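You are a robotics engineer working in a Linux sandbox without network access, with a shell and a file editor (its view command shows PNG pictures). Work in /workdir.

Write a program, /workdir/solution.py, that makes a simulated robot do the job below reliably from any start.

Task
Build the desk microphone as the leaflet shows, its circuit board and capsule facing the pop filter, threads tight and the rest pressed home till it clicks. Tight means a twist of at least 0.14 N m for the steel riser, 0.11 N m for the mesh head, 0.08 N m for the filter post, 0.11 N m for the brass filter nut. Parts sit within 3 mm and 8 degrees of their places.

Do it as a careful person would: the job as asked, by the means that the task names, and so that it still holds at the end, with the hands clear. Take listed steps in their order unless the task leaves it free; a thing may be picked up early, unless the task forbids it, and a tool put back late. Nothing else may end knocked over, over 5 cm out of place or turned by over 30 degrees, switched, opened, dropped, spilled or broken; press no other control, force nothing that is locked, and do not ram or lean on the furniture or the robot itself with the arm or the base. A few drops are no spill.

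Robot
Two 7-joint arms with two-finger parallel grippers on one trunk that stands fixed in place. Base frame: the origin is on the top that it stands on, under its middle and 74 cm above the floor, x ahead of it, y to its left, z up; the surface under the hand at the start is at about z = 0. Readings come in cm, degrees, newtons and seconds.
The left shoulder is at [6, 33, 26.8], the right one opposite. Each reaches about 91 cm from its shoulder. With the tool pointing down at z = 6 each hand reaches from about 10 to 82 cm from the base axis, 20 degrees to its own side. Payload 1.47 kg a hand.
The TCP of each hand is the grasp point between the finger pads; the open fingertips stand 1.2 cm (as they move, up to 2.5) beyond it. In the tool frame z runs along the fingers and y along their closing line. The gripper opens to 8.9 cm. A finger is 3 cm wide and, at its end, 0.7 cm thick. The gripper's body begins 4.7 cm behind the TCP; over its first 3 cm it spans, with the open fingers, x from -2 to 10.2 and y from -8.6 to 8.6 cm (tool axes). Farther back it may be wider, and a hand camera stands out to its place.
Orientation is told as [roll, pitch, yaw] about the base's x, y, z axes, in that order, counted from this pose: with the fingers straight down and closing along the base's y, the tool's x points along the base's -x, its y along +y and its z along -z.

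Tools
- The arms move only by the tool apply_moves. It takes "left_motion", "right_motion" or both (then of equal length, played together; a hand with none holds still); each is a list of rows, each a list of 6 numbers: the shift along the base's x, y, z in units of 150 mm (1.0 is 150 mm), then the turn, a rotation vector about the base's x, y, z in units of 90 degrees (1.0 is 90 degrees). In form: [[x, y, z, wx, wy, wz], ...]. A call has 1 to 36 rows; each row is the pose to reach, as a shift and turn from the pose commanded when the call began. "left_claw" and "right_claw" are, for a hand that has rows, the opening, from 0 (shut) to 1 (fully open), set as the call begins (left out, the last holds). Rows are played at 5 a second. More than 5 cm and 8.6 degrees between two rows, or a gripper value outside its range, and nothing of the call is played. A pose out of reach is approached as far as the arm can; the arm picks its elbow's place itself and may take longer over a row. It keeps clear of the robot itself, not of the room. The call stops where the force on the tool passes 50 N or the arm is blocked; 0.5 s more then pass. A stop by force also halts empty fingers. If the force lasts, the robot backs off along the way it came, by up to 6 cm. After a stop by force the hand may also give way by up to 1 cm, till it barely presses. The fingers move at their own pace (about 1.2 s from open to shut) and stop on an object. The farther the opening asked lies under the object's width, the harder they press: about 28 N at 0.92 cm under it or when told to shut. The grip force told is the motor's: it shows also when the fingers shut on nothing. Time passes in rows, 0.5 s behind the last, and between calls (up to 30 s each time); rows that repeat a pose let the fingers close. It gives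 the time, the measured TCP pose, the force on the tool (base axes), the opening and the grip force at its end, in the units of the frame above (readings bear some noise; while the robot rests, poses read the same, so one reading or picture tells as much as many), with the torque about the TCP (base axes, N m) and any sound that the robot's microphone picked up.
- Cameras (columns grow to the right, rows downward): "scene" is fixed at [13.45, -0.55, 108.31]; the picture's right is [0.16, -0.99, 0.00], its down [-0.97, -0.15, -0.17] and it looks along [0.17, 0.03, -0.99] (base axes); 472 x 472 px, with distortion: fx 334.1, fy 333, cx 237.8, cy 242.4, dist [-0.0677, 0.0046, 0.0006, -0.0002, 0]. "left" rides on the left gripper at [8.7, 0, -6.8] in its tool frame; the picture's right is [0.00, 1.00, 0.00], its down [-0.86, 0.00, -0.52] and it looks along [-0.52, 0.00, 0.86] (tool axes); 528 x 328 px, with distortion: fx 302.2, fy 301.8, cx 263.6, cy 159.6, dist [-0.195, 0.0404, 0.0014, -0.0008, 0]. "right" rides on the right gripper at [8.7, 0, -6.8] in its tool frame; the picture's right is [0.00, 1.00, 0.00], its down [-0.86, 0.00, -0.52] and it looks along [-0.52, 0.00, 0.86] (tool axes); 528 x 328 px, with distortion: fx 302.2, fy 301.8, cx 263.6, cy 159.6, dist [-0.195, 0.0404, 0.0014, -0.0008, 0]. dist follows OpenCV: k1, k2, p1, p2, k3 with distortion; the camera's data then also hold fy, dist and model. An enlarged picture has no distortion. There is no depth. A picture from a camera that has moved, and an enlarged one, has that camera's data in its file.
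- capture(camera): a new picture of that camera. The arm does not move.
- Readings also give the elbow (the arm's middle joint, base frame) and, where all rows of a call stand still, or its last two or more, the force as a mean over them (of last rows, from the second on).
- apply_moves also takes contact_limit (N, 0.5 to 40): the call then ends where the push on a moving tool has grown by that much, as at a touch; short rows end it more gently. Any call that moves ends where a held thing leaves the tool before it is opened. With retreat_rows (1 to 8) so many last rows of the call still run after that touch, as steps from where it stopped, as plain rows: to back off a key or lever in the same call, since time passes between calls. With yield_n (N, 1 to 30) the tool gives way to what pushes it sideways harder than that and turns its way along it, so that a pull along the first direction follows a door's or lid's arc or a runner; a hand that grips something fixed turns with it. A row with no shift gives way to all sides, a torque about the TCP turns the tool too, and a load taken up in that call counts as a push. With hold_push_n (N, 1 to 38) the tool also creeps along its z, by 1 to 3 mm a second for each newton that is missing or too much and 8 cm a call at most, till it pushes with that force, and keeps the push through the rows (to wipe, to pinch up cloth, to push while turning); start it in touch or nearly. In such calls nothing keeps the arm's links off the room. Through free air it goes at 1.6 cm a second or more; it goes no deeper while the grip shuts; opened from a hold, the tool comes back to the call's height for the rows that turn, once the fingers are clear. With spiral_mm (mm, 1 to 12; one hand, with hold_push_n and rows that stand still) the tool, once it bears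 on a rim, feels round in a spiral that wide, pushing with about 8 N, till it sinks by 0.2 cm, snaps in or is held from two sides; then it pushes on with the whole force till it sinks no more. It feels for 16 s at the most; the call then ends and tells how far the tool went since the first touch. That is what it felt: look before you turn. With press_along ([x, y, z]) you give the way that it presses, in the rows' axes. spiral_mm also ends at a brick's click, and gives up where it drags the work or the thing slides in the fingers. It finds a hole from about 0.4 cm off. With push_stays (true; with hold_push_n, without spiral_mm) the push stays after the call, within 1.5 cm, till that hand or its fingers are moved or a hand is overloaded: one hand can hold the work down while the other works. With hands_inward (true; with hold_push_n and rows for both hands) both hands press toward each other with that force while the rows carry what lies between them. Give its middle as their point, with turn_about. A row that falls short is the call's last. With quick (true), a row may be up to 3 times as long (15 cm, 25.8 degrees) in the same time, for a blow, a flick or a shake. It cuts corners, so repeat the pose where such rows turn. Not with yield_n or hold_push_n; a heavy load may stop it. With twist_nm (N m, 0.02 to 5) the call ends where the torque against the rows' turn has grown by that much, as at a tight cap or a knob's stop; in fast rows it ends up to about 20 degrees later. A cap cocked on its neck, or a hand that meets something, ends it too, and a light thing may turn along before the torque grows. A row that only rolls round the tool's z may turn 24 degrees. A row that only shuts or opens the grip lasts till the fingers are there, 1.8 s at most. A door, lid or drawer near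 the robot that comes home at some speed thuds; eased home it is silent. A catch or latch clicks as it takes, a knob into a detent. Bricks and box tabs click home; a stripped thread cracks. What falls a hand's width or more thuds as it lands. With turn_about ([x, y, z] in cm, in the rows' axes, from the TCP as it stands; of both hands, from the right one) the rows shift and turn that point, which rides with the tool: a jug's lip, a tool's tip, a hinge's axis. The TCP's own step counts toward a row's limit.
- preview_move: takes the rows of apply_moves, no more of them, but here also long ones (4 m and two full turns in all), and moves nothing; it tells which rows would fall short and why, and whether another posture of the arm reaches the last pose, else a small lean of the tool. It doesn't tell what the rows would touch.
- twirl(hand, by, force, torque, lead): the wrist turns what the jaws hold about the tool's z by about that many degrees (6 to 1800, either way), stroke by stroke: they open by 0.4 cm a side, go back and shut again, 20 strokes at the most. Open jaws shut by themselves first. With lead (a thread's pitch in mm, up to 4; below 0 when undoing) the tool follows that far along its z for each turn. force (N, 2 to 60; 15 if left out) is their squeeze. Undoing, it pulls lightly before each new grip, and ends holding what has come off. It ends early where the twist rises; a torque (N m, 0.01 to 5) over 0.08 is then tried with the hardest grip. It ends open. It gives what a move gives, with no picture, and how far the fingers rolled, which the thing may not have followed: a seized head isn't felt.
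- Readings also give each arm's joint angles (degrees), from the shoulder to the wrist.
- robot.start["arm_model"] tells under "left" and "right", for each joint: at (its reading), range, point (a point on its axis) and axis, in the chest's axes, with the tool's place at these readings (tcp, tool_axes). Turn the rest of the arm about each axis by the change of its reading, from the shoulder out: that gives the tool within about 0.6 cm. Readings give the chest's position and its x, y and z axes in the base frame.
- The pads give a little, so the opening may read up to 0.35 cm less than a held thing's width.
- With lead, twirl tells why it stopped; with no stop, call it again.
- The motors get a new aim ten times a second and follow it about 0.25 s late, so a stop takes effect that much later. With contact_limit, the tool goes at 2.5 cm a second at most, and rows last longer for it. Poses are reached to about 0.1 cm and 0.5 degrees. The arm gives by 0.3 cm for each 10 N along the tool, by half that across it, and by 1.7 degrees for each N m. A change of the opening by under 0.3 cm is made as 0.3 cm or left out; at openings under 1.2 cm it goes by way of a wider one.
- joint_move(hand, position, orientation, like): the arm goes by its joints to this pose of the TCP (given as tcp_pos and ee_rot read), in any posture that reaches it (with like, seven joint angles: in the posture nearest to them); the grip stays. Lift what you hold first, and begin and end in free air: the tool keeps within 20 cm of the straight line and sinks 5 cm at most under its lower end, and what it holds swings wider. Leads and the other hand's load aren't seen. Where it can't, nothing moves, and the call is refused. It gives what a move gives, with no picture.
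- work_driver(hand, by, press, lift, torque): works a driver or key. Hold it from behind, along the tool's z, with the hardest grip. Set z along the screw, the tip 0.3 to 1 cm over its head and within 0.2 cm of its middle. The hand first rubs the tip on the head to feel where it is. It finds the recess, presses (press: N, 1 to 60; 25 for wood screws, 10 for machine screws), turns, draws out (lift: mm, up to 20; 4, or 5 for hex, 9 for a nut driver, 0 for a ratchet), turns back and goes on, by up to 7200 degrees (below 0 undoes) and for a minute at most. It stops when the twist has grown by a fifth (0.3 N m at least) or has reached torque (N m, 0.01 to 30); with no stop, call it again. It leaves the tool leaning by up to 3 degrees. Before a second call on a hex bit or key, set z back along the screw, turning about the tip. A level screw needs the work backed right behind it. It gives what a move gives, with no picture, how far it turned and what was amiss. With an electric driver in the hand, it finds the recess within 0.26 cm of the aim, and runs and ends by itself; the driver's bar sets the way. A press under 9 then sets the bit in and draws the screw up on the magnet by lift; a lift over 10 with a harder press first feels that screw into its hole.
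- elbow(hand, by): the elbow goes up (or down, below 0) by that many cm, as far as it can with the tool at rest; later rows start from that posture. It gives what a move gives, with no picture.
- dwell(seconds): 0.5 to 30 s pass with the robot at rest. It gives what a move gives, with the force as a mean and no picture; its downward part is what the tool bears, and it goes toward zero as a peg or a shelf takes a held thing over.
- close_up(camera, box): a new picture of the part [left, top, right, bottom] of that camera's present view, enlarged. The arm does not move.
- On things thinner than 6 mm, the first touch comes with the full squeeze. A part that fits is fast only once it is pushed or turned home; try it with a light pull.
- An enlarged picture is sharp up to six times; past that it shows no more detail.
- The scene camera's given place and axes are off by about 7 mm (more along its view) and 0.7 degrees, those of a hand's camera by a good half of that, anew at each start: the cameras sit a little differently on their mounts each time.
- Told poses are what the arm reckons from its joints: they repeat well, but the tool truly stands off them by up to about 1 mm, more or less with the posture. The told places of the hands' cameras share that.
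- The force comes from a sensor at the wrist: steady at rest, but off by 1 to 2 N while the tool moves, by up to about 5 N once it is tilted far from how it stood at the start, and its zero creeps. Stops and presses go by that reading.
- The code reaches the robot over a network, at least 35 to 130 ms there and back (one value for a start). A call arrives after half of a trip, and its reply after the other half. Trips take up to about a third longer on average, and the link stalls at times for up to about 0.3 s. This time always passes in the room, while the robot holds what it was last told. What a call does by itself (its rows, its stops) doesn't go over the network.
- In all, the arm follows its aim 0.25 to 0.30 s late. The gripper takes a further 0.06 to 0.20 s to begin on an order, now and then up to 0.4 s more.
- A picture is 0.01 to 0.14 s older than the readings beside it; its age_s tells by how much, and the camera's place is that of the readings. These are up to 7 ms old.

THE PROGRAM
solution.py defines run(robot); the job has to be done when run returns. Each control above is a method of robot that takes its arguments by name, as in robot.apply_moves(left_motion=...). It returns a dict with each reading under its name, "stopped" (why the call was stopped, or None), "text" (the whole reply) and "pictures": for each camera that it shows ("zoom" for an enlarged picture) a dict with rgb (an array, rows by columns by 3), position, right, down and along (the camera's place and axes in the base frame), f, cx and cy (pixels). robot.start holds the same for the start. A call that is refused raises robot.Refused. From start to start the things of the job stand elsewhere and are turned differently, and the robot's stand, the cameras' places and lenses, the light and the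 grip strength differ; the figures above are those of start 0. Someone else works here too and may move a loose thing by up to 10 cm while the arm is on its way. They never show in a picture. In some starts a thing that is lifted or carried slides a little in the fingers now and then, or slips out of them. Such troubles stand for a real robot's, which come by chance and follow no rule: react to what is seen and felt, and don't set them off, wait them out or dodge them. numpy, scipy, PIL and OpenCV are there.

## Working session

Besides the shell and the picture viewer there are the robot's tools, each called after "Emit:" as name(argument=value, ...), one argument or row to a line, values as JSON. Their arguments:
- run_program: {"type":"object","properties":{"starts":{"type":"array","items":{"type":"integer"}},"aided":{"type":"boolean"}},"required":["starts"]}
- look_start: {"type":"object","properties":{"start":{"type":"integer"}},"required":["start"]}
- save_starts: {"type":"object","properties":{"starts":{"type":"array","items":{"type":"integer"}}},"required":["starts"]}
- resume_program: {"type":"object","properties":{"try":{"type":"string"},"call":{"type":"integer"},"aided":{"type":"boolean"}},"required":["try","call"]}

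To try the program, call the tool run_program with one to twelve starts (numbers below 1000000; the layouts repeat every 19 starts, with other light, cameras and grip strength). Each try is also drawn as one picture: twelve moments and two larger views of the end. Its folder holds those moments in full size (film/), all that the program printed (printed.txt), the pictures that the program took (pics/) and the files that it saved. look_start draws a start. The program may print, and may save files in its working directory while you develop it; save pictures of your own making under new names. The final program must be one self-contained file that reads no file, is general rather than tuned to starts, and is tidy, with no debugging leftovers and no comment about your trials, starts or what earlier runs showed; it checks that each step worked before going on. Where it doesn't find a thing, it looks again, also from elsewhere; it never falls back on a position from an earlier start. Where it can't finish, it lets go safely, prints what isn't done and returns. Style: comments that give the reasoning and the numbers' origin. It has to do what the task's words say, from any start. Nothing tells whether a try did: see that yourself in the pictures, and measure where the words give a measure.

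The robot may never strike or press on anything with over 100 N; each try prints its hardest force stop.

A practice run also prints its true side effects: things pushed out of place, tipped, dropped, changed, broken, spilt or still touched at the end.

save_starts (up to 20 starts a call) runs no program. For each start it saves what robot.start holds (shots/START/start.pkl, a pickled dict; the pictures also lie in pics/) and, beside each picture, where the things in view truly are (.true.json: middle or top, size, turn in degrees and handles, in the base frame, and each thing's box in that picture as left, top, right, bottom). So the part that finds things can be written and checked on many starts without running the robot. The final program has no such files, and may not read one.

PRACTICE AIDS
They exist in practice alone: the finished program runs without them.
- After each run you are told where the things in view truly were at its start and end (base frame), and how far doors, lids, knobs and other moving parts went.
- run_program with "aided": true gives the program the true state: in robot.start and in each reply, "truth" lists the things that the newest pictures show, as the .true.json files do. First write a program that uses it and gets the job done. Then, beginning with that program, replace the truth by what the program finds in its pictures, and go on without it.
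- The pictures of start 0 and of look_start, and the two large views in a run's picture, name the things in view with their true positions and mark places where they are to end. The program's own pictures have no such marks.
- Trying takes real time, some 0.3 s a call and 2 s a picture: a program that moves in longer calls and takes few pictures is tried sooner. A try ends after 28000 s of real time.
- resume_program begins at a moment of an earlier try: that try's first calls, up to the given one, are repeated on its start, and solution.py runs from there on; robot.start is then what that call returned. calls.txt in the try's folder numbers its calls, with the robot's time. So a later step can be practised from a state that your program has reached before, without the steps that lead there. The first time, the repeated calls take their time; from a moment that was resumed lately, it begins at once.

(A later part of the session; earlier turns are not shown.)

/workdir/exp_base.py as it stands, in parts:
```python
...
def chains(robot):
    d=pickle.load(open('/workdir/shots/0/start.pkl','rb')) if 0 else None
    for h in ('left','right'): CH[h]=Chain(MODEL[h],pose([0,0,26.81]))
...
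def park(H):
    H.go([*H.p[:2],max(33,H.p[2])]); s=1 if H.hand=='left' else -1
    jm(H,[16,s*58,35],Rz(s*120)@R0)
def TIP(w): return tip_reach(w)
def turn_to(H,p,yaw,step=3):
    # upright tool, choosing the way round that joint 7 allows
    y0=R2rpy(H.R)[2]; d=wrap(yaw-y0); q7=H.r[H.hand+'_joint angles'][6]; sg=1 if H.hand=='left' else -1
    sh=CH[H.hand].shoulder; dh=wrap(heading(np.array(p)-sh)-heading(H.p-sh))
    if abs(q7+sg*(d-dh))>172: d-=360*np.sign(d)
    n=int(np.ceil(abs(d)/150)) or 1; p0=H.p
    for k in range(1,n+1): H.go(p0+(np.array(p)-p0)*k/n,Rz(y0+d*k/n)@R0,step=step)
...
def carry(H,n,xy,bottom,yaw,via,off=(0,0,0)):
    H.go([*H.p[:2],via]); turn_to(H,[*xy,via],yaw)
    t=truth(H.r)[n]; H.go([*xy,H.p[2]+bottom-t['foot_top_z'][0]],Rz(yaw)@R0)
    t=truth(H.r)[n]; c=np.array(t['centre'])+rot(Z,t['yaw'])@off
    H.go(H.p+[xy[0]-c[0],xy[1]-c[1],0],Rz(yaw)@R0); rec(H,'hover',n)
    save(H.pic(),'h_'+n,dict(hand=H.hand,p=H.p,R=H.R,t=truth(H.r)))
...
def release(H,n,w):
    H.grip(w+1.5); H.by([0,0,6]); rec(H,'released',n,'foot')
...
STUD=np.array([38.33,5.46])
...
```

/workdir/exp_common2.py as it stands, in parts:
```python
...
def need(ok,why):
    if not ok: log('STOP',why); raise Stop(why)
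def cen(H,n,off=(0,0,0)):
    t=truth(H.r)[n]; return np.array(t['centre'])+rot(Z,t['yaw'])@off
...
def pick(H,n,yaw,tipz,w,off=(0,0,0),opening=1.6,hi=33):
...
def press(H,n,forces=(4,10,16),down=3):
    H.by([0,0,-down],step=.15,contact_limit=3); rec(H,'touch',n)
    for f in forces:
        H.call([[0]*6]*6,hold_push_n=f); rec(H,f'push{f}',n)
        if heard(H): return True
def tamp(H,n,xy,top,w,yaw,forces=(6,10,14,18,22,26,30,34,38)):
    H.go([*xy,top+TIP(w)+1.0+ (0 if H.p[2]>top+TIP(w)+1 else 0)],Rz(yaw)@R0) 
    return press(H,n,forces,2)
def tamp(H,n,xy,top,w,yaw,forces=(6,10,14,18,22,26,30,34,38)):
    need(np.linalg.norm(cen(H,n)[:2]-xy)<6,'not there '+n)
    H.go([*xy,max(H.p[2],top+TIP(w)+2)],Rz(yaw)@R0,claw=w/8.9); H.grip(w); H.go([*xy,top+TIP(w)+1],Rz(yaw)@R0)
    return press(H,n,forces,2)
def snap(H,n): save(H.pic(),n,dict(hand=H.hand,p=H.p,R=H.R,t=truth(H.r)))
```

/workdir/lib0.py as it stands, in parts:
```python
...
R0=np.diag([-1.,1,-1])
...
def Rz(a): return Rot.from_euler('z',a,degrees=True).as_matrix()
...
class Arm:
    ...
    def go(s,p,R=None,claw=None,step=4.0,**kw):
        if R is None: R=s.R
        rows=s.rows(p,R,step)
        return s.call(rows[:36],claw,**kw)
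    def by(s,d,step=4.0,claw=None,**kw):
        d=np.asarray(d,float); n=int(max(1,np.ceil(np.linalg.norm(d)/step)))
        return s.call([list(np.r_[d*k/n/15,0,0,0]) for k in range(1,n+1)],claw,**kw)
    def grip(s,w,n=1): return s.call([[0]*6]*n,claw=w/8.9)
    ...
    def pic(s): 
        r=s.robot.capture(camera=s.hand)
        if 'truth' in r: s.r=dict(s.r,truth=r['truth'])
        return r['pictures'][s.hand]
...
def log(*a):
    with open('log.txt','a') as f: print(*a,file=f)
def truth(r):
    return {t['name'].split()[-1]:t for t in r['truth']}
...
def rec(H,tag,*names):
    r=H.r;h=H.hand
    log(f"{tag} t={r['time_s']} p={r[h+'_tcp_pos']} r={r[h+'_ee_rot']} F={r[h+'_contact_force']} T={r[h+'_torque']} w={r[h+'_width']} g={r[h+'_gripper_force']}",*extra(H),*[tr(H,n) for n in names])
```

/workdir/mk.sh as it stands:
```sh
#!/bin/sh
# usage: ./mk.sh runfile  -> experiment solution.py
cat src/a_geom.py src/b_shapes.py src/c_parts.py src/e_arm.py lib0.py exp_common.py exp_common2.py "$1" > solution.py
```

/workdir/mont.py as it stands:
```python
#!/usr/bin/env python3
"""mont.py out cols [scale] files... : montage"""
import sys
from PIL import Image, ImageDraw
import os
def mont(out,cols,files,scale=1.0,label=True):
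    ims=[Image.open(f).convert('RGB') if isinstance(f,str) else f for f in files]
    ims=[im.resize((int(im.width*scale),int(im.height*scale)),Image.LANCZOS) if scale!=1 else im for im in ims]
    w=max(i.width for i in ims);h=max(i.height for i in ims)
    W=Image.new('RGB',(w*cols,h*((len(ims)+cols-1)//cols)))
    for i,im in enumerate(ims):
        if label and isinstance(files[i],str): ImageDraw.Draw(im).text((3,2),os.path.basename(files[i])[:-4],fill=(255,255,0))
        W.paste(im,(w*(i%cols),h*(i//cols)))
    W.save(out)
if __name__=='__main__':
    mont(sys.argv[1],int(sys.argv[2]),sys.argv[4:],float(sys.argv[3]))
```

Emit:
resume_program(
  try="011_start0",
  call=64,
  aided=true,
)

```text
start 0: the program ran to its end; ended at 335 s after 70 calls; force stops 0; side effects: none; picture: runs/014_start0/film.png
truly, at the start (base frame, cm): cast microphone foot middle [40.1, 6.7, 1.4], turned 8.0 degrees; circuit board middle [22.9, 11.4, 2.0], turned -117.0 degrees; blue body sleeve middle [34.0, 32.1, 2.5], turned -63.0 degrees; red trim ring middle [11.4, -12.9, 0.3], turned 95.0 degrees; pop filter middle [39.6, -26.0, 3.9], turned 148.0 degrees; steel riser middle [20.9, 6.2, 1.1], turned 6.0 degrees; shock mount middle [35.5, 41.6, 1.3], turned 99.0 degrees; microphone frame middle [18.6, -2.4, 2.0], turned 58.0 degrees; copper capsule deck middle [27.2, -18.5, 1.4], turned -92.0 degrees; gold capsule middle [52.7, -20.6, 0.7], turned -24.0 degrees; mesh head middle [49.5, -9.1, 2.1], turned 176.0 degrees; filter post middle [57.5, -6.2, 7.2], turned -81.0 degrees; brass filter nut middle [35.0, -5.5, 0.7], turned -67.0 degrees; leaflet middle [65.6, 23.6, 13.3], turned -84.0 degrees; solder station heat knob middle [63.0, -49.1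, 2.8], turned to 0.0 degrees (shut 0.0, open 270.0)
truly, at the end (base frame, cm): cast microphone foot middle [40.1, 6.7, 1.4], turned 8.0 degrees; circuit board middle [38.4, 5.4, 11.8], turned -173.0 degrees; blue body sleeve middle [34.0, 32.1, 2.5], turned -63.0 degrees; red trim ring middle [11.4, -12.9, 0.3], turned 95.0 degrees; pop filter middle [39.6, -26.0, 3.9], turned 148.0 degrees; steel riser middle [38.3, 5.5, 4.1], turned -72.0 degrees; shock mount middle [38.3, 5.5, 6.9], turned 97.0 degrees; microphone frame middle [38.3, 5.5, 10.6], turned 7.0 degrees; copper capsule deck middle [27.2, -18.5, 1.4], turned -92.0 degrees; gold capsule middle [52.7, -20.6, 0.7], turned -24.0 degrees; mesh head middle [49.5, -9.1, 2.1], turned 176.0 degrees; filter post middle [57.5, -6.2, 7.2], turned -81.0 degrees; brass filter nut middle [35.0, -5.5, 0.7], turned -67.0 degrees; leaflet middle [65.6, 23.6, 13.3], turned -84.0 degrees
truly, parts that move: solder station heat knob turns from 0 (shut) to 270 (open) degrees: 0 at the start, 0 to 0 on the way, 0 at the end
```

```bash
cd /workdir && d=$(ls -d runs/* | tail -n 1); echo $d; cut -c1-260 $d/log.txt; tail -n 2 $d/calls.txt
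```

```text
runs/014_start0
grip t=226.2 p=[18.57, -11.44, 3.14] r=[0.2, -30.0, -74.1] F=[0.1, 0.2, 0.4] T=[-0.01, 0.03, -0.03] w=3.84 g=27.3 ([18.3, -11.0, 1.9], -165.0, 90, [-0.4, 4.2])
lifted t=228.0 p=[18.51, -11.48, 17.19] r=[0.0, -29.9, -74.1] F=[0.4, -0.2, -0.9] T=[0.03, 0.07, -0.04] w=3.84 g=28.2 ([18.3, -11.0, 15.6], -165.0, 92, [13.2, 18.1])
above t=236.8 p=[34.22, 19.75, 3.88] r=[0.0, 60.1, -15.4] F=[-0.6, -0.3, -0.9] T=[0.05, -0.04, -0.04] w=3.84 g=27.1 ([32.6, 20.2, 4.3], -94.0, 2, [0.9, 7.7])
set t=239.8 p=[34.18, 19.74, 2.94] r=[0.0, 60.2, -15.4] F=[-0.4, 0.2, 0.3] T=[0.04, 0.01, 0.02] w=3.84 g=26.8 stopped in row 12 (left hand): the force on the tool changed by as muc ([32.5, 20.2, 3.4], -94.0, 2, [0.0, 6.8])
stood t=243.4 p=[38.33, 18.57, 19.0] r=[-0.2, 60.0, -15.6] F=[-0.6, -0.4, 0.4] T=[0.04, -0.08, -0.06] w=5.48 g=0.0 ([32.6, 20.2, 3.3], -94.0, 0, [0.0, 6.6])
grip t=259.4 p=[32.64, 20.24, 5.48] r=[-0.1, 0.2, -93.9] F=[0.0, 0.0, 0.7] T=[-0.01, 0.02, 0.01] w=3.2 g=27.7 ([32.6, 20.2, 3.3], -94.0, 0, [0.0, 6.6])
hover t=271.0 p=[38.26, 5.51, 14.31] r=[0.2, 0.1, 8.0] F=[-0.1, -0.3, -0.5] T=[0.04, -0.01, 0.0] w=3.2 g=27.4 ([38.2, 5.5, 12.2], 8.0, 0, [8.8, 15.5])
touch t=274.1 p=[38.31, 5.45, 12.83] r=[0.2, 0.1, 7.6] F=[0.2, -0.1, 0.5] T=[0.04, 0.01, 0.0] w=3.2 g=28.0 stopped in row 12 (left hand): the force on the tool changed by as muc ([38.3, 5.4, 10.7], 7.0, 0, [7.4, 14.0])
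push4 t=275.9 p=[38.34, 5.43, 12.82] r=[0.2, 0.1, 7.6] F=[0.0, 0.3, 3.2] T=[0.05, 0.1, -0.01] w=3.2 g=28.5 ([38.3, 5.4, 10.7], 7.0, 0, [7.4, 14.0])
push10 t=277.8 p=[38.35, 5.41, 12.81] r=[0.2, 0.0, 7.6] F=[-0.7, 2.3, 8.6] T=[0.17, 0.1, 0.0] w=3.2 g=27.5 ([38.3, 5.4, 10.7], 7.0, 0, [7.3, 14.0])
push16 t=279.6 p=[38.42, 5.41, 12.8] r=[0.1, 0.0, 7.6] F=[-2.7, 2.6, 14.6] T=[0.23, 0.14, 0.0] w=3.2 g=27.9 ([38.4, 5.4, 10.7], 7.0, 0, [7.3, 14.0])
push20 t=281.4 p=[38.4, 5.44, 12.56] r=[0.2, 0.0, 7.6] F=[-6.0, 6.9, 20.0] T=[0.25, 0.13, 0.0] w=3.2 g=27.8 heard: snap ([38.4, 5.4, 10.6], 7.0, 1, [7.2, 13.9])
released t=284.9 p=[38.26, 5.41, 17.68] r=[0.0, -0.1, 7.6] F=[0.0, -0.6, -0.2] T=[0.08, 0.01, 0.0] w=4.72 g=0.0 ([38.3, 5.5, 10.6], 7.0, 0, [7.3, 13.9]) ([40.1, 6.7, 1.4], 8.0, 0, [0.0, 2.7])
grip t=296.1 p=[22.86, 11.33, 4.91] r=[0.4, 0.4, 153.2] F=[0.0, 0.2, 0.1] T=[-0.02, 0.0, 0.0] w=0.68 g=28.2 ([22.8, 11.3, 2.0], -117.0, 0, [0.0, 4.0])
hover t=301.6 p=[38.38, 5.42, 19.26] r=[-0.1, -0.2, 98.2] F=[0.1, 0.2, -0.3] T=[-0.02, 0.02, 0.0] w=0.68 g=28.1 ([38.3, 5.4, 16.4], -172.0, 1, [14.4, 18.4])
touch t=306.9 p=[38.4, 5.42, 16.24] r=[-0.1, -0.2, 98.2] F=[-0.5, 0.0, 0.6] T=[0.02, -0.03, 0.0] w=0.68 g=28.4 stopped in row 23 (left hand): the force on the tool changed by as muc ([38.3, 5.4, 13.4], -172.0, 1, [11.3, 15.4])
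open t=308.1 p=[38.4, 5.42, 16.23] r=[-0.1, -0.2, 98.2] F=[0.0, -0.4, 0.2] T=[0.06, 0.0, 0.0] w=2.2 g=0.1 ([38.4, 5.5, 11.8], -173.0, 0, [9.8, 13.8])
up t=309.2 p=[38.33, 5.51, 21.26] r=[0.0, 0.3, 98.2] F=[-0.1, 0.0, 0.3] T=[0.02, 0.0, 0.0] w=2.2 g=0.0 ([38.4, 5.5, 11.8], -173.0, 0, [9.8, 13.8])
touch t=317.1 p=[38.33, 5.51, 16.11] r=[0.1, 0.0, 7.9] F=[-0.6, 0.0, 1.0] T=[0.04, -0.02, 0.0] w=0.0 g=22.2 stopped in row 11 (left hand): the force on the tool changed by as muc ([38.4, 5.5, 11.8], -173.0, 0, [9.8, 13.8])
push6 t=318.9 p=[38.36, 5.48, 16.1] r=[0.1, 0.0, 7.9] F=[-2.6, 1.3, 6.2] T=[0.1, -0.03, 0.01] w=0.0 g=22.1 ([38.4, 5.5, 11.8], -173.0, 0, [9.7, 13.8])
push10 t=320.7 p=[38.39, 5.45, 16.08] r=[0.0, 0.0, 7.9] F=[-4.2, 2.8, 10.4] T=[0.13, 0.06, 0.01] w=0.0 g=22.2 ([38.4, 5.4, 11.8], -173.0, 1, [9.7, 13.8])
push14 t=322.5 p=[38.4, 5.44, 16.07] r=[-0.1, -0.1, 7.9] F=[-5.6, 2.8, 13.8] T=[0.11, 0.06, 0.0] w=0.0 g=21.8 ([38.4, 5.4, 11.8], -173.0, 0, [9.7, 13.8])
push18 t=324.4 p=[38.41, 5.43, 16.06] r=[-0.1, -0.1, 7.9] F=[-7.1, 4.4, 17.8] T=[0.15, 0.14, 0.01] w=0.0 g=22.1 ([38.4, 5.4, 11.8], -173.0, 0, [9.7, 13.8])
push22 t=326.2 p=[38.41, 5.42, 16.05] r=[-0.1, -0.1, 7.9] F=[-9.0, 5.8, 21.9] T=[0.21, 0.15, 0.01] w=0.0 g=21.9 ([38.4, 5.4, 11.8], -173.0, 0, [9.7, 13.8])
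push26 t=328.0 p=[38.42, 5.41, 16.04] r=[-0.1, -0.1, 7.9] F=[-10.7, 7.5, 25.9] T=[0.23, 0.19, 0.01] w=0.0 g=21.8 ([38.4, 5.4, 11.7], -173.0, 1, [9.7, 13.8])
push30 t=329.8 p=[38.41, 5.4, 16.04] r=[-0.1, -0.2, 8.0] F=[-10.6, 9.1, 29.8] T=[0.29, 0.19, 0.01] w=0.0 g=21.9 ([38.4, 5.4, 11.7], -173.0, 1, [9.7, 13.8])
push34 t=331.6 p=[38.42, 5.4, 16.03] r=[-0.1, -0.2, 8.0] F=[-12.2, 10.7, 33.5] T=[0.31, 0.24, 0.0] w=0.0 g=22.7 ([38.4, 5.4, 11.7], -173.0, 1, [9.7, 13.8])
push38 t=333.4 p=[38.43, 5.37, 16.02] r=[-0.1, -0.2, 8.0] F=[-14.1, 12.0, 37.8] T=[0.37, 0.26, 0.01] w=0.0 g=21.3 ([38.4, 5.4, 11.7], -173.0, 1, [9.7, 13.8])
after t=334.5 p=[38.33, 5.53, 20.05] r=[0.0, -0.1, 7.9] F=[0.1, -0.1, 0.2] T=[0.04, 0.03, -0.01] w=0.0 g=22.3 ([38.4, 5.4, 11.8], -173.0, 0, [9.8, 13.8]) ([38.3, 5.5, 10.6], 7.0, 0, [7.3, 13.9])
STOP board
133 334.5 s apply_moves
134 334.5 s capture
```

```bash
cd /workdir && python3 mont.py pics/m.png 2 1.4 runs/014_start0/h_board.png runs/014_start0/h_board3.png runs/014_start0/h_board4.png runs/014_start0/h_frame.png; python3 mont.py pics/m2.png 2 1.3 runs/004_start0/p_board_*.png
```

```text
(no output)
```

View /workdir/pics/m.png

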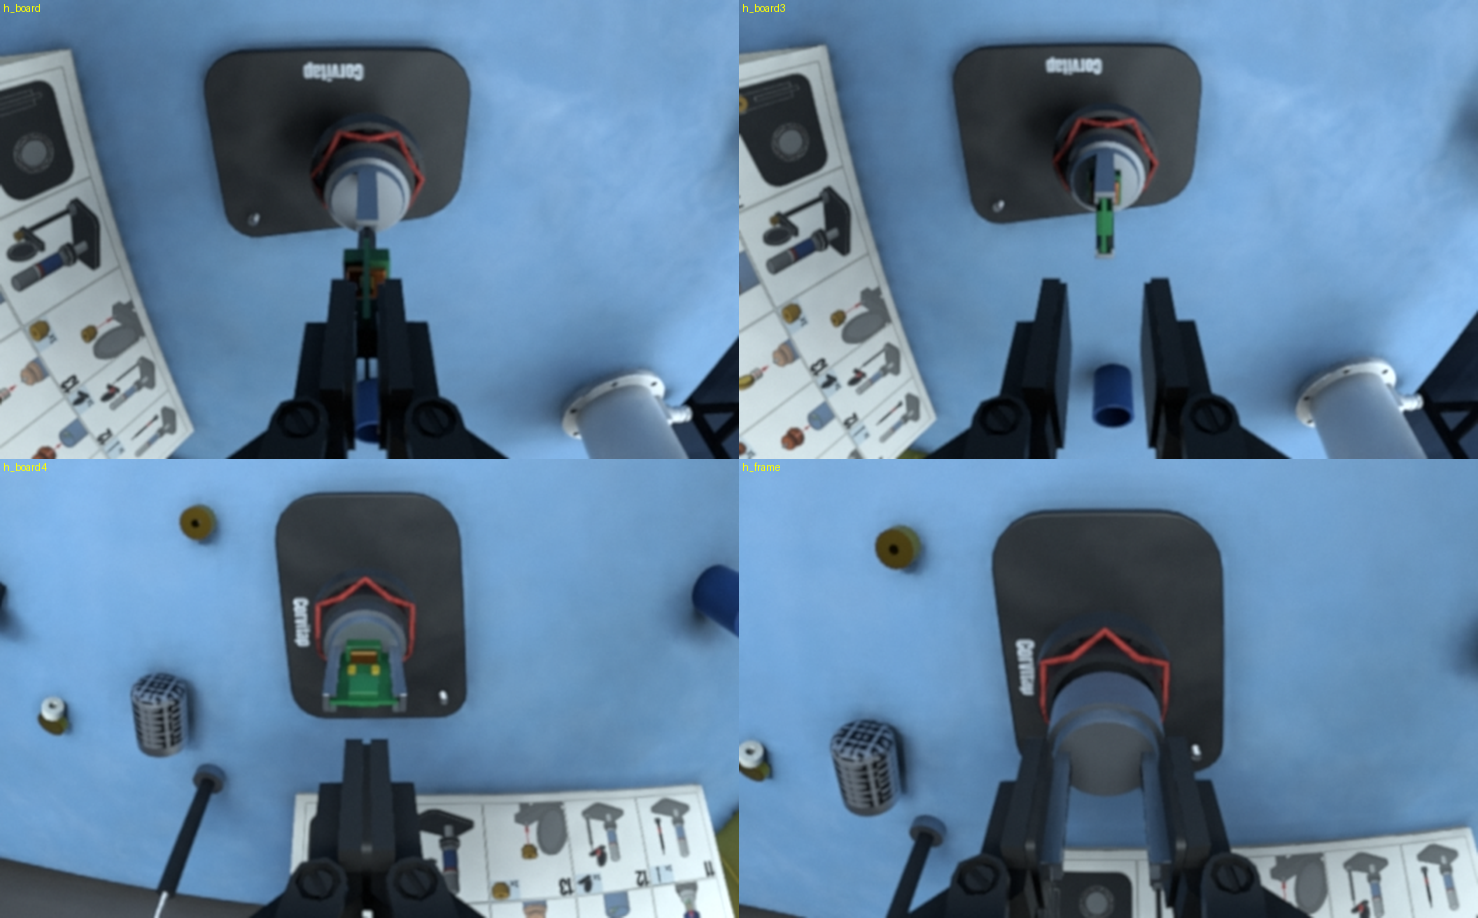

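View /workdir/pics/m2.png

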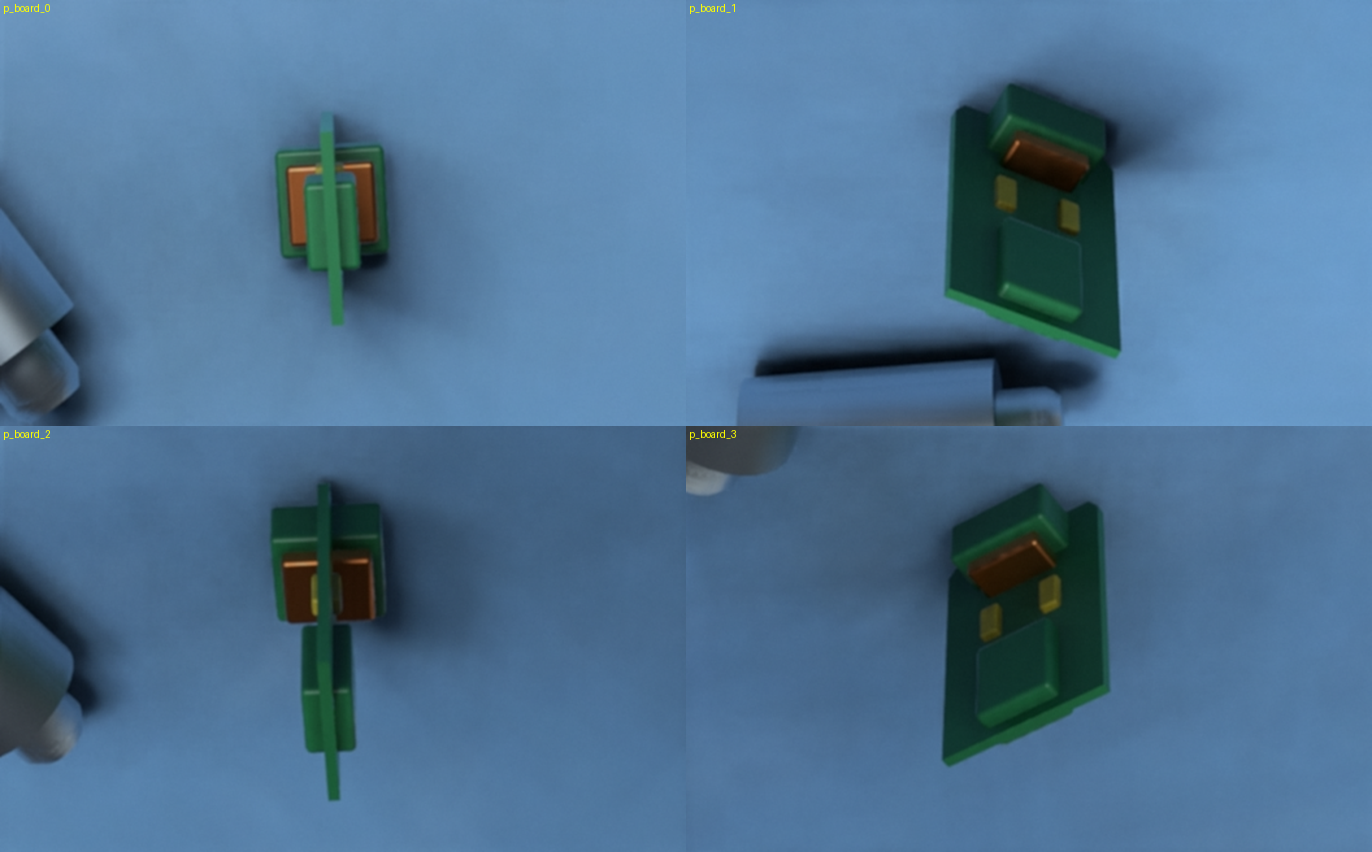

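```bash
cd /workdir && cat > r.py <<'EOF'
def run(robot):
    chains(robot); L=Arm(robot,'left'); A=Arm(robot,'right')
    try:
        L.by([0,0,1]); L.pic(); rec(L,'now','board','frame'); log(truth(L.r)['board'])
        need(abs(truth(L.r)['board']['centre'][2]-11.8)<.2,'diverged')
        L.go([*STUD,21],Rz(98)@R0,claw=3.2/8.9); L.go([*STUD,9.95+TIP(1.6)],contact_limit=4); rec(L,'down','board'); L.grip(0); rec(L,'grip','board')
        for k in range(3):
            L.by([0,0,.3],step=.1,contact_limit=8); rec(L,'pull','board','frame')
        snap(L,'h_b5')
        ok=press(L,'board',(4,8,12,16,20),2)
        for k in range(2):
            L.by([0,0,.3],step=.1,contact_limit=8); rec(L,'pull','board','frame')
        if not ok:
            L.by([0,0,5.5]); turn_to(L,L.p,-82); c=cen(L,'board'); L.go(L.p+[*(STUD-c[:2]),0]); rec(L,'turned','board')
            L.by([0,0,-5],step=.2,contact_limit=3); rec(L,'in','board')
            ok=press(L,'board',(4,8,12,16,20),2)
            for k in range(2):
                L.by([0,0,.3],step=.1,contact_limit=8); rec(L,'pull','board','frame')
    except Stop: pass
EOF
./mk.sh r.py
```

```text
(no output)
```

Emit:
resume_program(
  try="014_start0",
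  call=133,
  aided=true,
)

```text
start 0: the program ran to its end; ended at 387 s after 30 calls; force stops 0; side effects: dm board is still touched; picture: runs/015_start0/film.png
truly, at the start (base frame, cm): cast microphone foot middle [40.1, 6.7, 1.4], turned 8.0 degrees; circuit board middle [22.9, 11.4, 2.0], turned -117.0 degrees; blue body sleeve middle [34.0, 32.1, 2.5], turned -63.0 degrees; red trim ring middle [11.4, -12.9, 0.3], turned 95.0 degrees; pop filter middle [39.6, -26.0, 3.9], turned 148.0 degrees; steel riser middle [20.9, 6.2, 1.1], turned 6.0 degrees; shock mount middle [35.5, 41.6, 1.3], turned 99.0 degrees; microphone frame middle [18.6, -2.4, 2.0], turned 58.0 degrees; copper capsule deck middle [27.2, -18.5, 1.4], turned -92.0 degrees; gold capsule middle [52.7, -20.6, 0.7], turned -24.0 degrees; mesh head middle [49.5, -9.1, 2.1], turned 176.0 degrees; filter post middle [57.5, -6.2, 7.2], turned -81.0 degrees; brass filter nut middle [35.0, -5.5, 0.7], turned -67.0 degrees; leaflet middle [65.6, 23.6, 13.3], turned -84.0 degrees; solder station heat knob middle [63.0, -49.1, 2.8], turned to 0.0 degrees (shut 0.0, open 270.0)
truly, at the end (base frame, cm): cast microphone foot middle [40.1, 6.7, 1.4], turned 8.0 degrees; circuit board middle [38.4, 5.4, 11.8], turned 8.0 degrees; blue body sleeve middle [34.0, 32.1, 2.5], turned -63.0 degrees; red trim ring middle [11.4, -12.9, 0.3], turned 95.0 degrees; pop filter middle [39.6, -26.0, 3.9], turned 148.0 degrees; steel riser middle [38.3, 5.4, 4.1], turned -72.0 degrees; shock mount middle [38.4, 5.4, 6.9], turned 97.0 degrees; microphone frame middle [38.4, 5.4, 10.6], turned 8.0 degrees; copper capsule deck middle [27.2, -18.5, 1.4], turned -92.0 degrees; gold capsule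 middle [52.7, -20.6, 0.7], turned -24.0 degrees; mesh head middle [49.5, -9.1, 2.1], turned 176.0 degrees; filter post middle [57.5, -6.2, 7.2], turned -81.0 degrees; brass filter nut middle [35.0, -5.5, 0.7], turned -67.0 degrees; leaflet middle [65.6, 23.6, 13.3], turned -84.0 degrees
truly, parts that move: solder station heat knob turns from 0 (shut) to 270 (open) degrees: 0 at the start, 0 to 0 on the way, 0 at the end
```

```bash
cd /workdir && d=$(ls -d runs/* | tail -n 1); echo $d; cut -c1-290 $d/log.txt; tail -n 2 $d/calls.txt
```

```text
runs/015_start0
now t=334.3 p=[38.34, 5.52, 21.12] r=[-0.1, 0.0, 8.1] F=[-0.1, -0.2, 0.3] T=[0.03, -0.02, -0.01] w=0.0 g=22.9 ([38.4, 5.4, 11.8], -172.0, 0, [9.8, 13.8]) ([38.3, 5.5, 10.6], 8.0, 0, [7.3, 13.9])
{'name': 'circuit board', 'centre': [38.4, 5.4, 11.8], 'size': [1.6, 2.6, 4.0], 'yaw': -172.0, 'tilt': 0, 'foot_top_z': [9.8, 13.8]}
down t=341.5 p=[38.33, 5.45, 12.41] r=[0.3, -0.1, 98.0] F=[-0.4, -0.2, 0.2] T=[0.04, -0.06, 0.0] w=3.2 g=0.1 ([38.4, 5.4, 11.8], -172.0, 0, [9.8, 13.8])
grip t=343.1 p=[38.34, 5.46, 12.4] r=[0.3, -0.1, 98.0] F=[0.4, 0.2, 0.1] T=[-0.02, -0.02, -0.01] w=1.6 g=27.2 ([38.3, 5.4, 11.8], -172.0, 0, [9.8, 13.8])
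pull t=344.3 p=[38.38, 5.5, 12.69] r=[0.3, -0.1, 98.0] F=[0.0, -0.3, -0.1] T=[0.07, -0.07, -0.01] w=1.6 g=27.7 ([38.3, 5.4, 12.0], -172.0, 0, [10.0, 14.0]) ([38.3, 5.4, 10.6], 8.0, 0, [7.3, 13.9])
pull t=345.6 p=[38.33, 5.5, 12.97] r=[0.3, -0.1, 98.0] F=[0.0, -0.1, 0.2] T=[0.04, -0.05, 0.0] w=1.6 g=28.2 ([38.3, 5.4, 12.3], -172.0, 0, [10.3, 14.4]) ([38.3, 5.4, 10.6], 8.0, 0, [7.3, 13.9])
pull t=346.8 p=[38.35, 5.5, 13.3] r=[0.3, -0.1, 98.0] F=[0.4, -0.3, -0.3] T=[0.06, 0.03, -0.01] w=1.6 g=28.2 ([38.3, 5.5, 12.7], -172.0, 0, [10.7, 14.7]) ([38.3, 5.4, 10.6], 8.0, 0, [7.3, 13.9])
touch t=349.2 p=[38.37, 5.46, 12.38] r=[0.3, -0.1, 98.0] F=[0.3, 0.0, 0.4] T=[0.02, 0.05, 0.0] w=1.6 g=28.2 stopped in row 8 (left hand): the force on the tool changed by as much ([38.3, 5.4, 11.8], -172.0, 0, [9.8, 13.8])
push4 t=351.0 p=[38.39, 5.45, 12.38] r=[0.3, -0.2, 98.0] F=[-1.2, 1.5, 4.6] T=[0.06, 0.09, -0.01] w=1.6 g=27.8 ([38.3, 5.4, 11.8], -172.0, 0, [9.8, 13.8])
push8 t=352.9 p=[38.39, 5.44, 12.38] r=[0.2, -0.1, 98.1] F=[-1.4, 2.7, 8.0] T=[0.13, 0.06, -0.01] w=1.6 g=28.0 ([38.3, 5.4, 11.8], -172.0, 0, [9.8, 13.8])
push12 t=354.7 p=[38.4, 5.44, 12.38] r=[0.2, -0.1, 98.1] F=[-2.7, 4.1, 12.2] T=[0.18, 0.11, -0.01] w=1.6 g=28.0 ([38.3, 5.4, 11.8], -172.0, 0, [9.7, 13.8])
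push16 t=356.5 p=[38.43, 5.44, 12.38] r=[0.2, -0.1, 98.1] F=[-4.2, 5.9, 16.4] T=[0.18, 0.19, -0.02] w=1.6 g=28.1 ([38.4, 5.4, 11.8], -172.0, 0, [9.7, 13.8])
push20 t=358.3 p=[38.45, 5.45, 12.38] r=[0.2, -0.1, 98.0] F=[-5.6, 5.5, 20.0] T=[0.19, 0.17, -0.02] w=1.6 g=27.4 ([38.4, 5.4, 11.8], -172.0, 0, [9.7, 13.8])
pull t=359.5 p=[38.47, 5.45, 12.38] r=[0.2, -0.1, 98.0] F=[-3.8, 3.8, 15.8] T=[0.19, 0.19, -0.02] w=1.6 g=28.2 ([38.4, 5.4, 11.8], -172.0, 0, [9.7, 13.8]) ([38.4, 5.4, 10.6], 8.0, 0, [7.2, 13.9])
pull t=360.7 p=[38.46, 5.46, 12.38] r=[0.2, 0.0, 98.0] F=[-1.3, 1.9, 9.6] T=[0.11, 0.11, -0.01] w=1.6 g=28.0 ([38.4, 5.4, 11.8], -172.0, 0, [9.8, 13.8]) ([38.4, 5.4, 10.6], 8.0, 0, [7.3, 13.9])
turned t=369.0 p=[38.39, 5.46, 17.37] r=[0.1, 0.1, -81.9] F=[-0.1, -0.5, -0.1] T=[0.08, -0.01, -0.01] w=1.6 g=27.9 ([38.3, 5.5, 16.7], 8.0, 0, [14.7, 18.7])
in t=374.6 p=[38.43, 5.47, 12.4] r=[0.1, 0.1, -81.9] F=[0.3, 0.0, 0.6] T=[-0.02, 0.02, 0.0] w=1.6 g=28.2 ([38.4, 5.5, 11.8], 8.0, 0, [9.8, 13.8])
touch t=375.7 p=[38.43, 5.48, 12.4] r=[0.1, 0.1, -81.9] F=[-0.2, 0.1, 0.8] T=[0.0, -0.01, 0.0] w=1.6 g=27.3 stopped in row 3 (left hand): the force on the tool changed by as much ([38.4, 5.5, 11.8], 8.0, 0, [9.8, 13.8])
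push4 t=377.6 p=[38.45, 5.46, 12.39] r=[0.1, 0.0, -81.9] F=[-1.0, 0.7, 4.1] T=[0.03, 0.03, -0.01] w=1.6 g=28.1 ([38.4, 5.5, 11.8], 8.0, 0, [9.8, 13.8])
push8 t=379.4 p=[38.48, 5.46, 12.39] r=[0.1, 0.0, -82.0] F=[-2.5, 0.8, 8.0] T=[0.02, 0.08, -0.01] w=1.6 g=28.2 ([38.4, 5.4, 11.8], 8.0, 0, [9.8, 13.8])
push12 t=381.2 p=[38.47, 5.44, 12.39] r=[0.2, 0.0, -82.0] F=[-2.5, 1.9, 11.7] T=[0.07, 0.1, -0.01] w=1.6 g=28.0 ([38.4, 5.4, 11.8], 8.0, 0, [9.8, 13.8])
push16 t=383.0 p=[38.47, 5.41, 12.4] r=[0.1, 0.0, -82.0] F=[-6.1, 3.6, 16.6] T=[0.09, 0.17, -0.01] w=1.6 g=27.5 ([38.4, 5.4, 11.8], 8.0, 0, [9.7, 13.8])
push20 t=384.8 p=[38.47, 5.39, 12.4] r=[0.2, 0.0, -82.0] F=[-6.0, 4.7, 20.2] T=[0.16, 0.17, -0.03] w=1.6 g=27.9 ([38.4, 5.4, 11.8], 8.0, 0, [9.7, 13.8])
pull t=386.1 p=[38.47, 5.38, 12.4] r=[0.1, 0.0, -82.0] F=[-5.2, 3.2, 14.6] T=[0.04, 0.16, -0.01] w=1.6 g=27.7 ([38.4, 5.4, 11.8], 8.0, 0, [9.7, 13.8]) ([38.4, 5.4, 10.6], 8.0, 0, [7.2, 13.9])
pull t=387.3 p=[38.46, 5.39, 12.41] r=[0.1, 0.0, -82.0] F=[-2.6, 0.8, 8.0] T=[0.03, 0.09, -0.01] w=1.6 g=28.1 ([38.4, 5.4, 11.8], 8.0, 0, [9.8, 13.8]) ([38.4, 5.4, 10.6], 8.0, 0, [7.3, 13.9])
162 386.1 s apply_moves
163 387.3 s apply_moves
```

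```bash
cd /workdir
cat > r.py <<'EOF'
def run(robot):
    chains(robot); L=Arm(robot,'left'); A=Arm(robot,'right')
    try:
        L.by([0,0,.2]); L.grip(3.1); L.by([0,0,7]); L.pic(); rec(L,'now','board','frame')
        need(abs(truth(L.r)['board']['centre'][2]-11.8)<.2,'diverged')
        pick(L,'sleeve',20,2.5,4.08); carry(L,'sleeve',STUD,14.6,20,26)
        L.by([0,0,-4],step=.2,contact_limit=3); rec(L,'in','sleeve')
        ok=press(L,'sleeve',(4,8,12,16,20)); release(L,'sleeve',4.1)
        if not ok:
            ok=tamp(L,'sleeve',STUD,truth(L.r)['sleeve']['foot_top_z'][1],3.1,20); L.by([0,0,6]); rec(L,'after','sleeve')
        park(L); A.r=L.r
        pick(A,'deck',-20,0.8,3.3); carry(A,'deck',STUD,15.2,-20,26)
        ok=press(A,'deck',(4,8,12,16,20)); release(A,'deck',3.3)
        if not ok:
            ok=tamp(A,'deck',STUD,truth(A.r)['deck']['foot_top_z'][1]-.8,1.4,-20); A.by([0,0,6]); rec(A,'after','deck')
    except Stop: pass
EOF
./mk.sh r.py
```

```text
(no output)
```

Emit:
resume_program(
  try="015_start0",
  call=163,
  aided=true,
)

```text
start 0: the program crashed; ended at 391 s after 5 calls; force stops 0; side effects: none; picture: runs/016_start0/film.png
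truly, at the start (base frame, cm): cast microphone foot middle [40.1, 6.7, 1.4], turned 8.0 degrees; circuit board middle [22.9, 11.4, 2.0], turned -117.0 degrees; blue body sleeve middle [34.0, 32.1, 2.5], turned -63.0 degrees; red trim ring middle [11.4, -12.9, 0.3], turned 95.0 degrees; pop filter middle [39.6, -26.0, 3.9], turned 148.0 degrees; steel riser middle [20.9, 6.2, 1.1], turned 6.0 degrees; shock mount middle [35.5, 41.6, 1.3], turned 99.0 degrees; microphone frame middle [18.6, -2.4, 2.0], turned 58.0 degrees; copper capsule deck middle [27.2, -18.5, 1.4], turned -92.0 degrees; gold capsule middle [52.7, -20.6, 0.7], turned -24.0 degrees; mesh head middle [49.5, -9.1, 2.1], turned 176.0 degrees; filter post middle [57.5, -6.2, 7.2], turned -81.0 degrees; brass filter nut middle [35.0, -5.5, 0.7], turned -67.0 degrees; leaflet middle [65.6, 23.6, 13.3], turned -84.0 degrees; solder station heat knob middle [63.0, -49.1, 2.8], turned to 0.0 degrees (shut 0.0, open 270.0)
truly, at the end (base frame, cm): cast microphone foot middle [40.1, 6.7, 1.4], turned 8.0 degrees; circuit board middle [38.4, 5.4, 11.8], turned 8.0 degrees; red trim ring middle [11.4, -12.9, 0.3], turned 95.0 degrees; pop filter middle [39.6, -26.0, 3.9], turned 148.0 degrees; steel riser middle [38.3, 5.4, 4.1], turned -72.0 degrees; shock mount middle [38.3, 5.4, 6.9], turned 97.0 degrees; microphone frame middle [38.3, 5.4, 10.6], turned 8.0 degrees; copper capsule deck middle [27.2, -18.5, 1.4], turned -92.0 degrees; gold capsule middle [52.7, -20.6, 0.7], turned -24.0 degrees; mesh head middle [49.5, -9.1, 2.1], turned 176.0 degrees; filter post middle [57.5, -6.2, 7.2], turned -81.0 degrees; brass filter nut middle [35.0, -5.5, 0.7], turned -67.0 degrees; leaflet middle [65.6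, 23.6, 13.3], turned -84.0 degrees
truly, parts that move: solder station heat knob turns from 0 (shut) to 270 (open) degrees: 0 at the start, 0 to 0 on the way, 0 at the end
Traceback (most recent call last):
  File "solution.py", line 493, in run
    pick(L,'sleeve',20,2.5,4.08); carry(L,'sleeve',STUD,14.6,20,26)
    ~~~~^^^^^^^^^^^^^^^^^^^^^^^^
  File "solution.py", line 447, in pick
    t=truth(H.r)[n]; c=cen(H,n,off); yw=yaw(t['yaw']) if callable(yaw) else yaw
      ~~~~~~~~~~^^^
KeyError: 'sleeve'
```

```bash
cd /workdir && d=$(ls -d runs/* | tail -n 1); echo $d; cut -c1-260 $d/log.txt; tail -n 2 $d/calls.txt
```

```text
runs/016_start0
now t=390.3 p=[38.38, 5.51, 19.27] r=[0.2, -0.2, -82.0] F=[-0.2, -0.3, 0.1] T=[0.05, -0.02, -0.01] w=3.08 g=0.0 ([38.4, 5.4, 11.8], 8.0, 0, [9.8, 13.8]) ([38.3, 5.4, 10.6], 8.0, 0, [7.3, 13.9])
167 390.4 s capture
168 390.5 s capture
```

```bash
cd /workdir && cat >> exp_common2.py <<'EOF'
KNOWN={'sleeve':{'centre':[34.0,32.1,2.5],'yaw':-63,'tilt':0,'foot_top_z':[0,5],'size':[4.1,4.1,5]},
'ring':{'centre':[11.4,-12.9,.3],'yaw':95,'tilt':0,'foot_top_z':[0,.6],'size':[4.2,4.2,.6]},
'deck':{'centre':[27.2,-18.5,1.4],'yaw':-92,'tilt':0,'foot_top_z':[0,2.8],'size':[4,4,2.8]},
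'filter':{'centre':[39.6,-26,3.9],'yaw':148,'tilt':0,'foot_top_z':[0,7.8],'size':[2.2,10,7.8]},
'capsule':{'centre':[52.7,-20.6,.7],'yaw':-24,'tilt':99,'foot_top_z':[0,1.8],'size':[1.8,2.8,3.8]},
'head':{'centre':[49.5,-9.1,2.1],'yaw':176,'tilt':90,'foot_top_z':[0,4.1],'size':[4.1,4.1,5.5]},
'post':{'centre':[57.5,-6.2,7.2],'yaw':-81,'tilt':0,'foot_top_z':[0,14.4],'size':[2.8,2.7,14.4]},
'nut':{'centre':[35,-5.5,.7],'yaw':-67,'tilt':0,'foot_top_z':[0,1.4],'size':[2.1,2.1,1.4]}}
def truth(r):
    KNOWN.update({t['name'].split()[-1]:t for t in r['truth']}); return dict(KNOWN)
EOF
./mk.sh r.py
```

```text
(no output)
```

Emit:
resume_program(
  try="015_start0",
  call=163,
  aided=true,
)

```text
start 0: the program ran to its end; ended at 506 s after 71 calls; force stops 0; side effects: none; picture: runs/017_start0/film.png
truly, at the start (base frame, cm): cast microphone foot middle [40.1, 6.7, 1.4], turned 8.0 degrees; circuit board middle [22.9, 11.4, 2.0], turned -117.0 degrees; blue body sleeve middle [34.0, 32.1, 2.5], turned -63.0 degrees; red trim ring middle [11.4, -12.9, 0.3], turned 95.0 degrees; pop filter middle [39.6, -26.0, 3.9], turned 148.0 degrees; steel riser middle [20.9, 6.2, 1.1], turned 6.0 degrees; shock mount middle [35.5, 41.6, 1.3], turned 99.0 degrees; microphone frame middle [18.6, -2.4, 2.0], turned 58.0 degrees; copper capsule deck middle [27.2, -18.5, 1.4], turned -92.0 degrees; gold capsule middle [52.7, -20.6, 0.7], turned -24.0 degrees; mesh head middle [49.5, -9.1, 2.1], turned 176.0 degrees; filter post middle [57.5, -6.2, 7.2], turned -81.0 degrees; brass filter nut middle [35.0, -5.5, 0.7], turned -67.0 degrees; leaflet middle [65.6, 23.6, 13.3], turned -84.0 degrees; solder station heat knob middle [63.0, -49.1, 2.8],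 turned to 0.0 degrees (shut 0.0, open 270.0)
truly, at the end (base frame, cm): cast microphone foot middle [40.1, 6.7, 1.4], turned 8.0 degrees; circuit board middle [38.4, 5.4, 11.8], turned 8.0 degrees; blue body sleeve middle [38.3, 5.5, 11.8], turned -62.0 degrees; red trim ring middle [11.4, -12.9, 0.3], turned 95.0 degrees; pop filter middle [39.6, -26.0, 3.9], turned 148.0 degrees; steel riser middle [38.4, 5.4, 4.1], turned -72.0 degrees; shock mount middle [38.4, 5.4, 6.9], turned 97.0 degrees; microphone frame middle [38.4, 5.4, 10.6], turned 8.0 degrees; copper capsule deck middle [38.4, 5.4, 15.3], turned -91.0 degrees; gold capsule middle [52.7, -20.6, 0.7], turned -24.0 degrees; mesh head middle [49.5, -9.1, 2.1], turned 176.0 degrees; filter post middle [57.5, -6.2, 7.2], turned -81.0 degrees; brass filter nut middle [35.0, -5.5, 0.7], turned -67.0 degrees; leaflet middle [65.6, 23.6, 13.3], turned -84.0 degrees
truly, parts that move: solder station heat knob turns from 0 (shut) to 270 (open) degrees: 0 at the start, 0 to 0 on the way, 0 at the end
```

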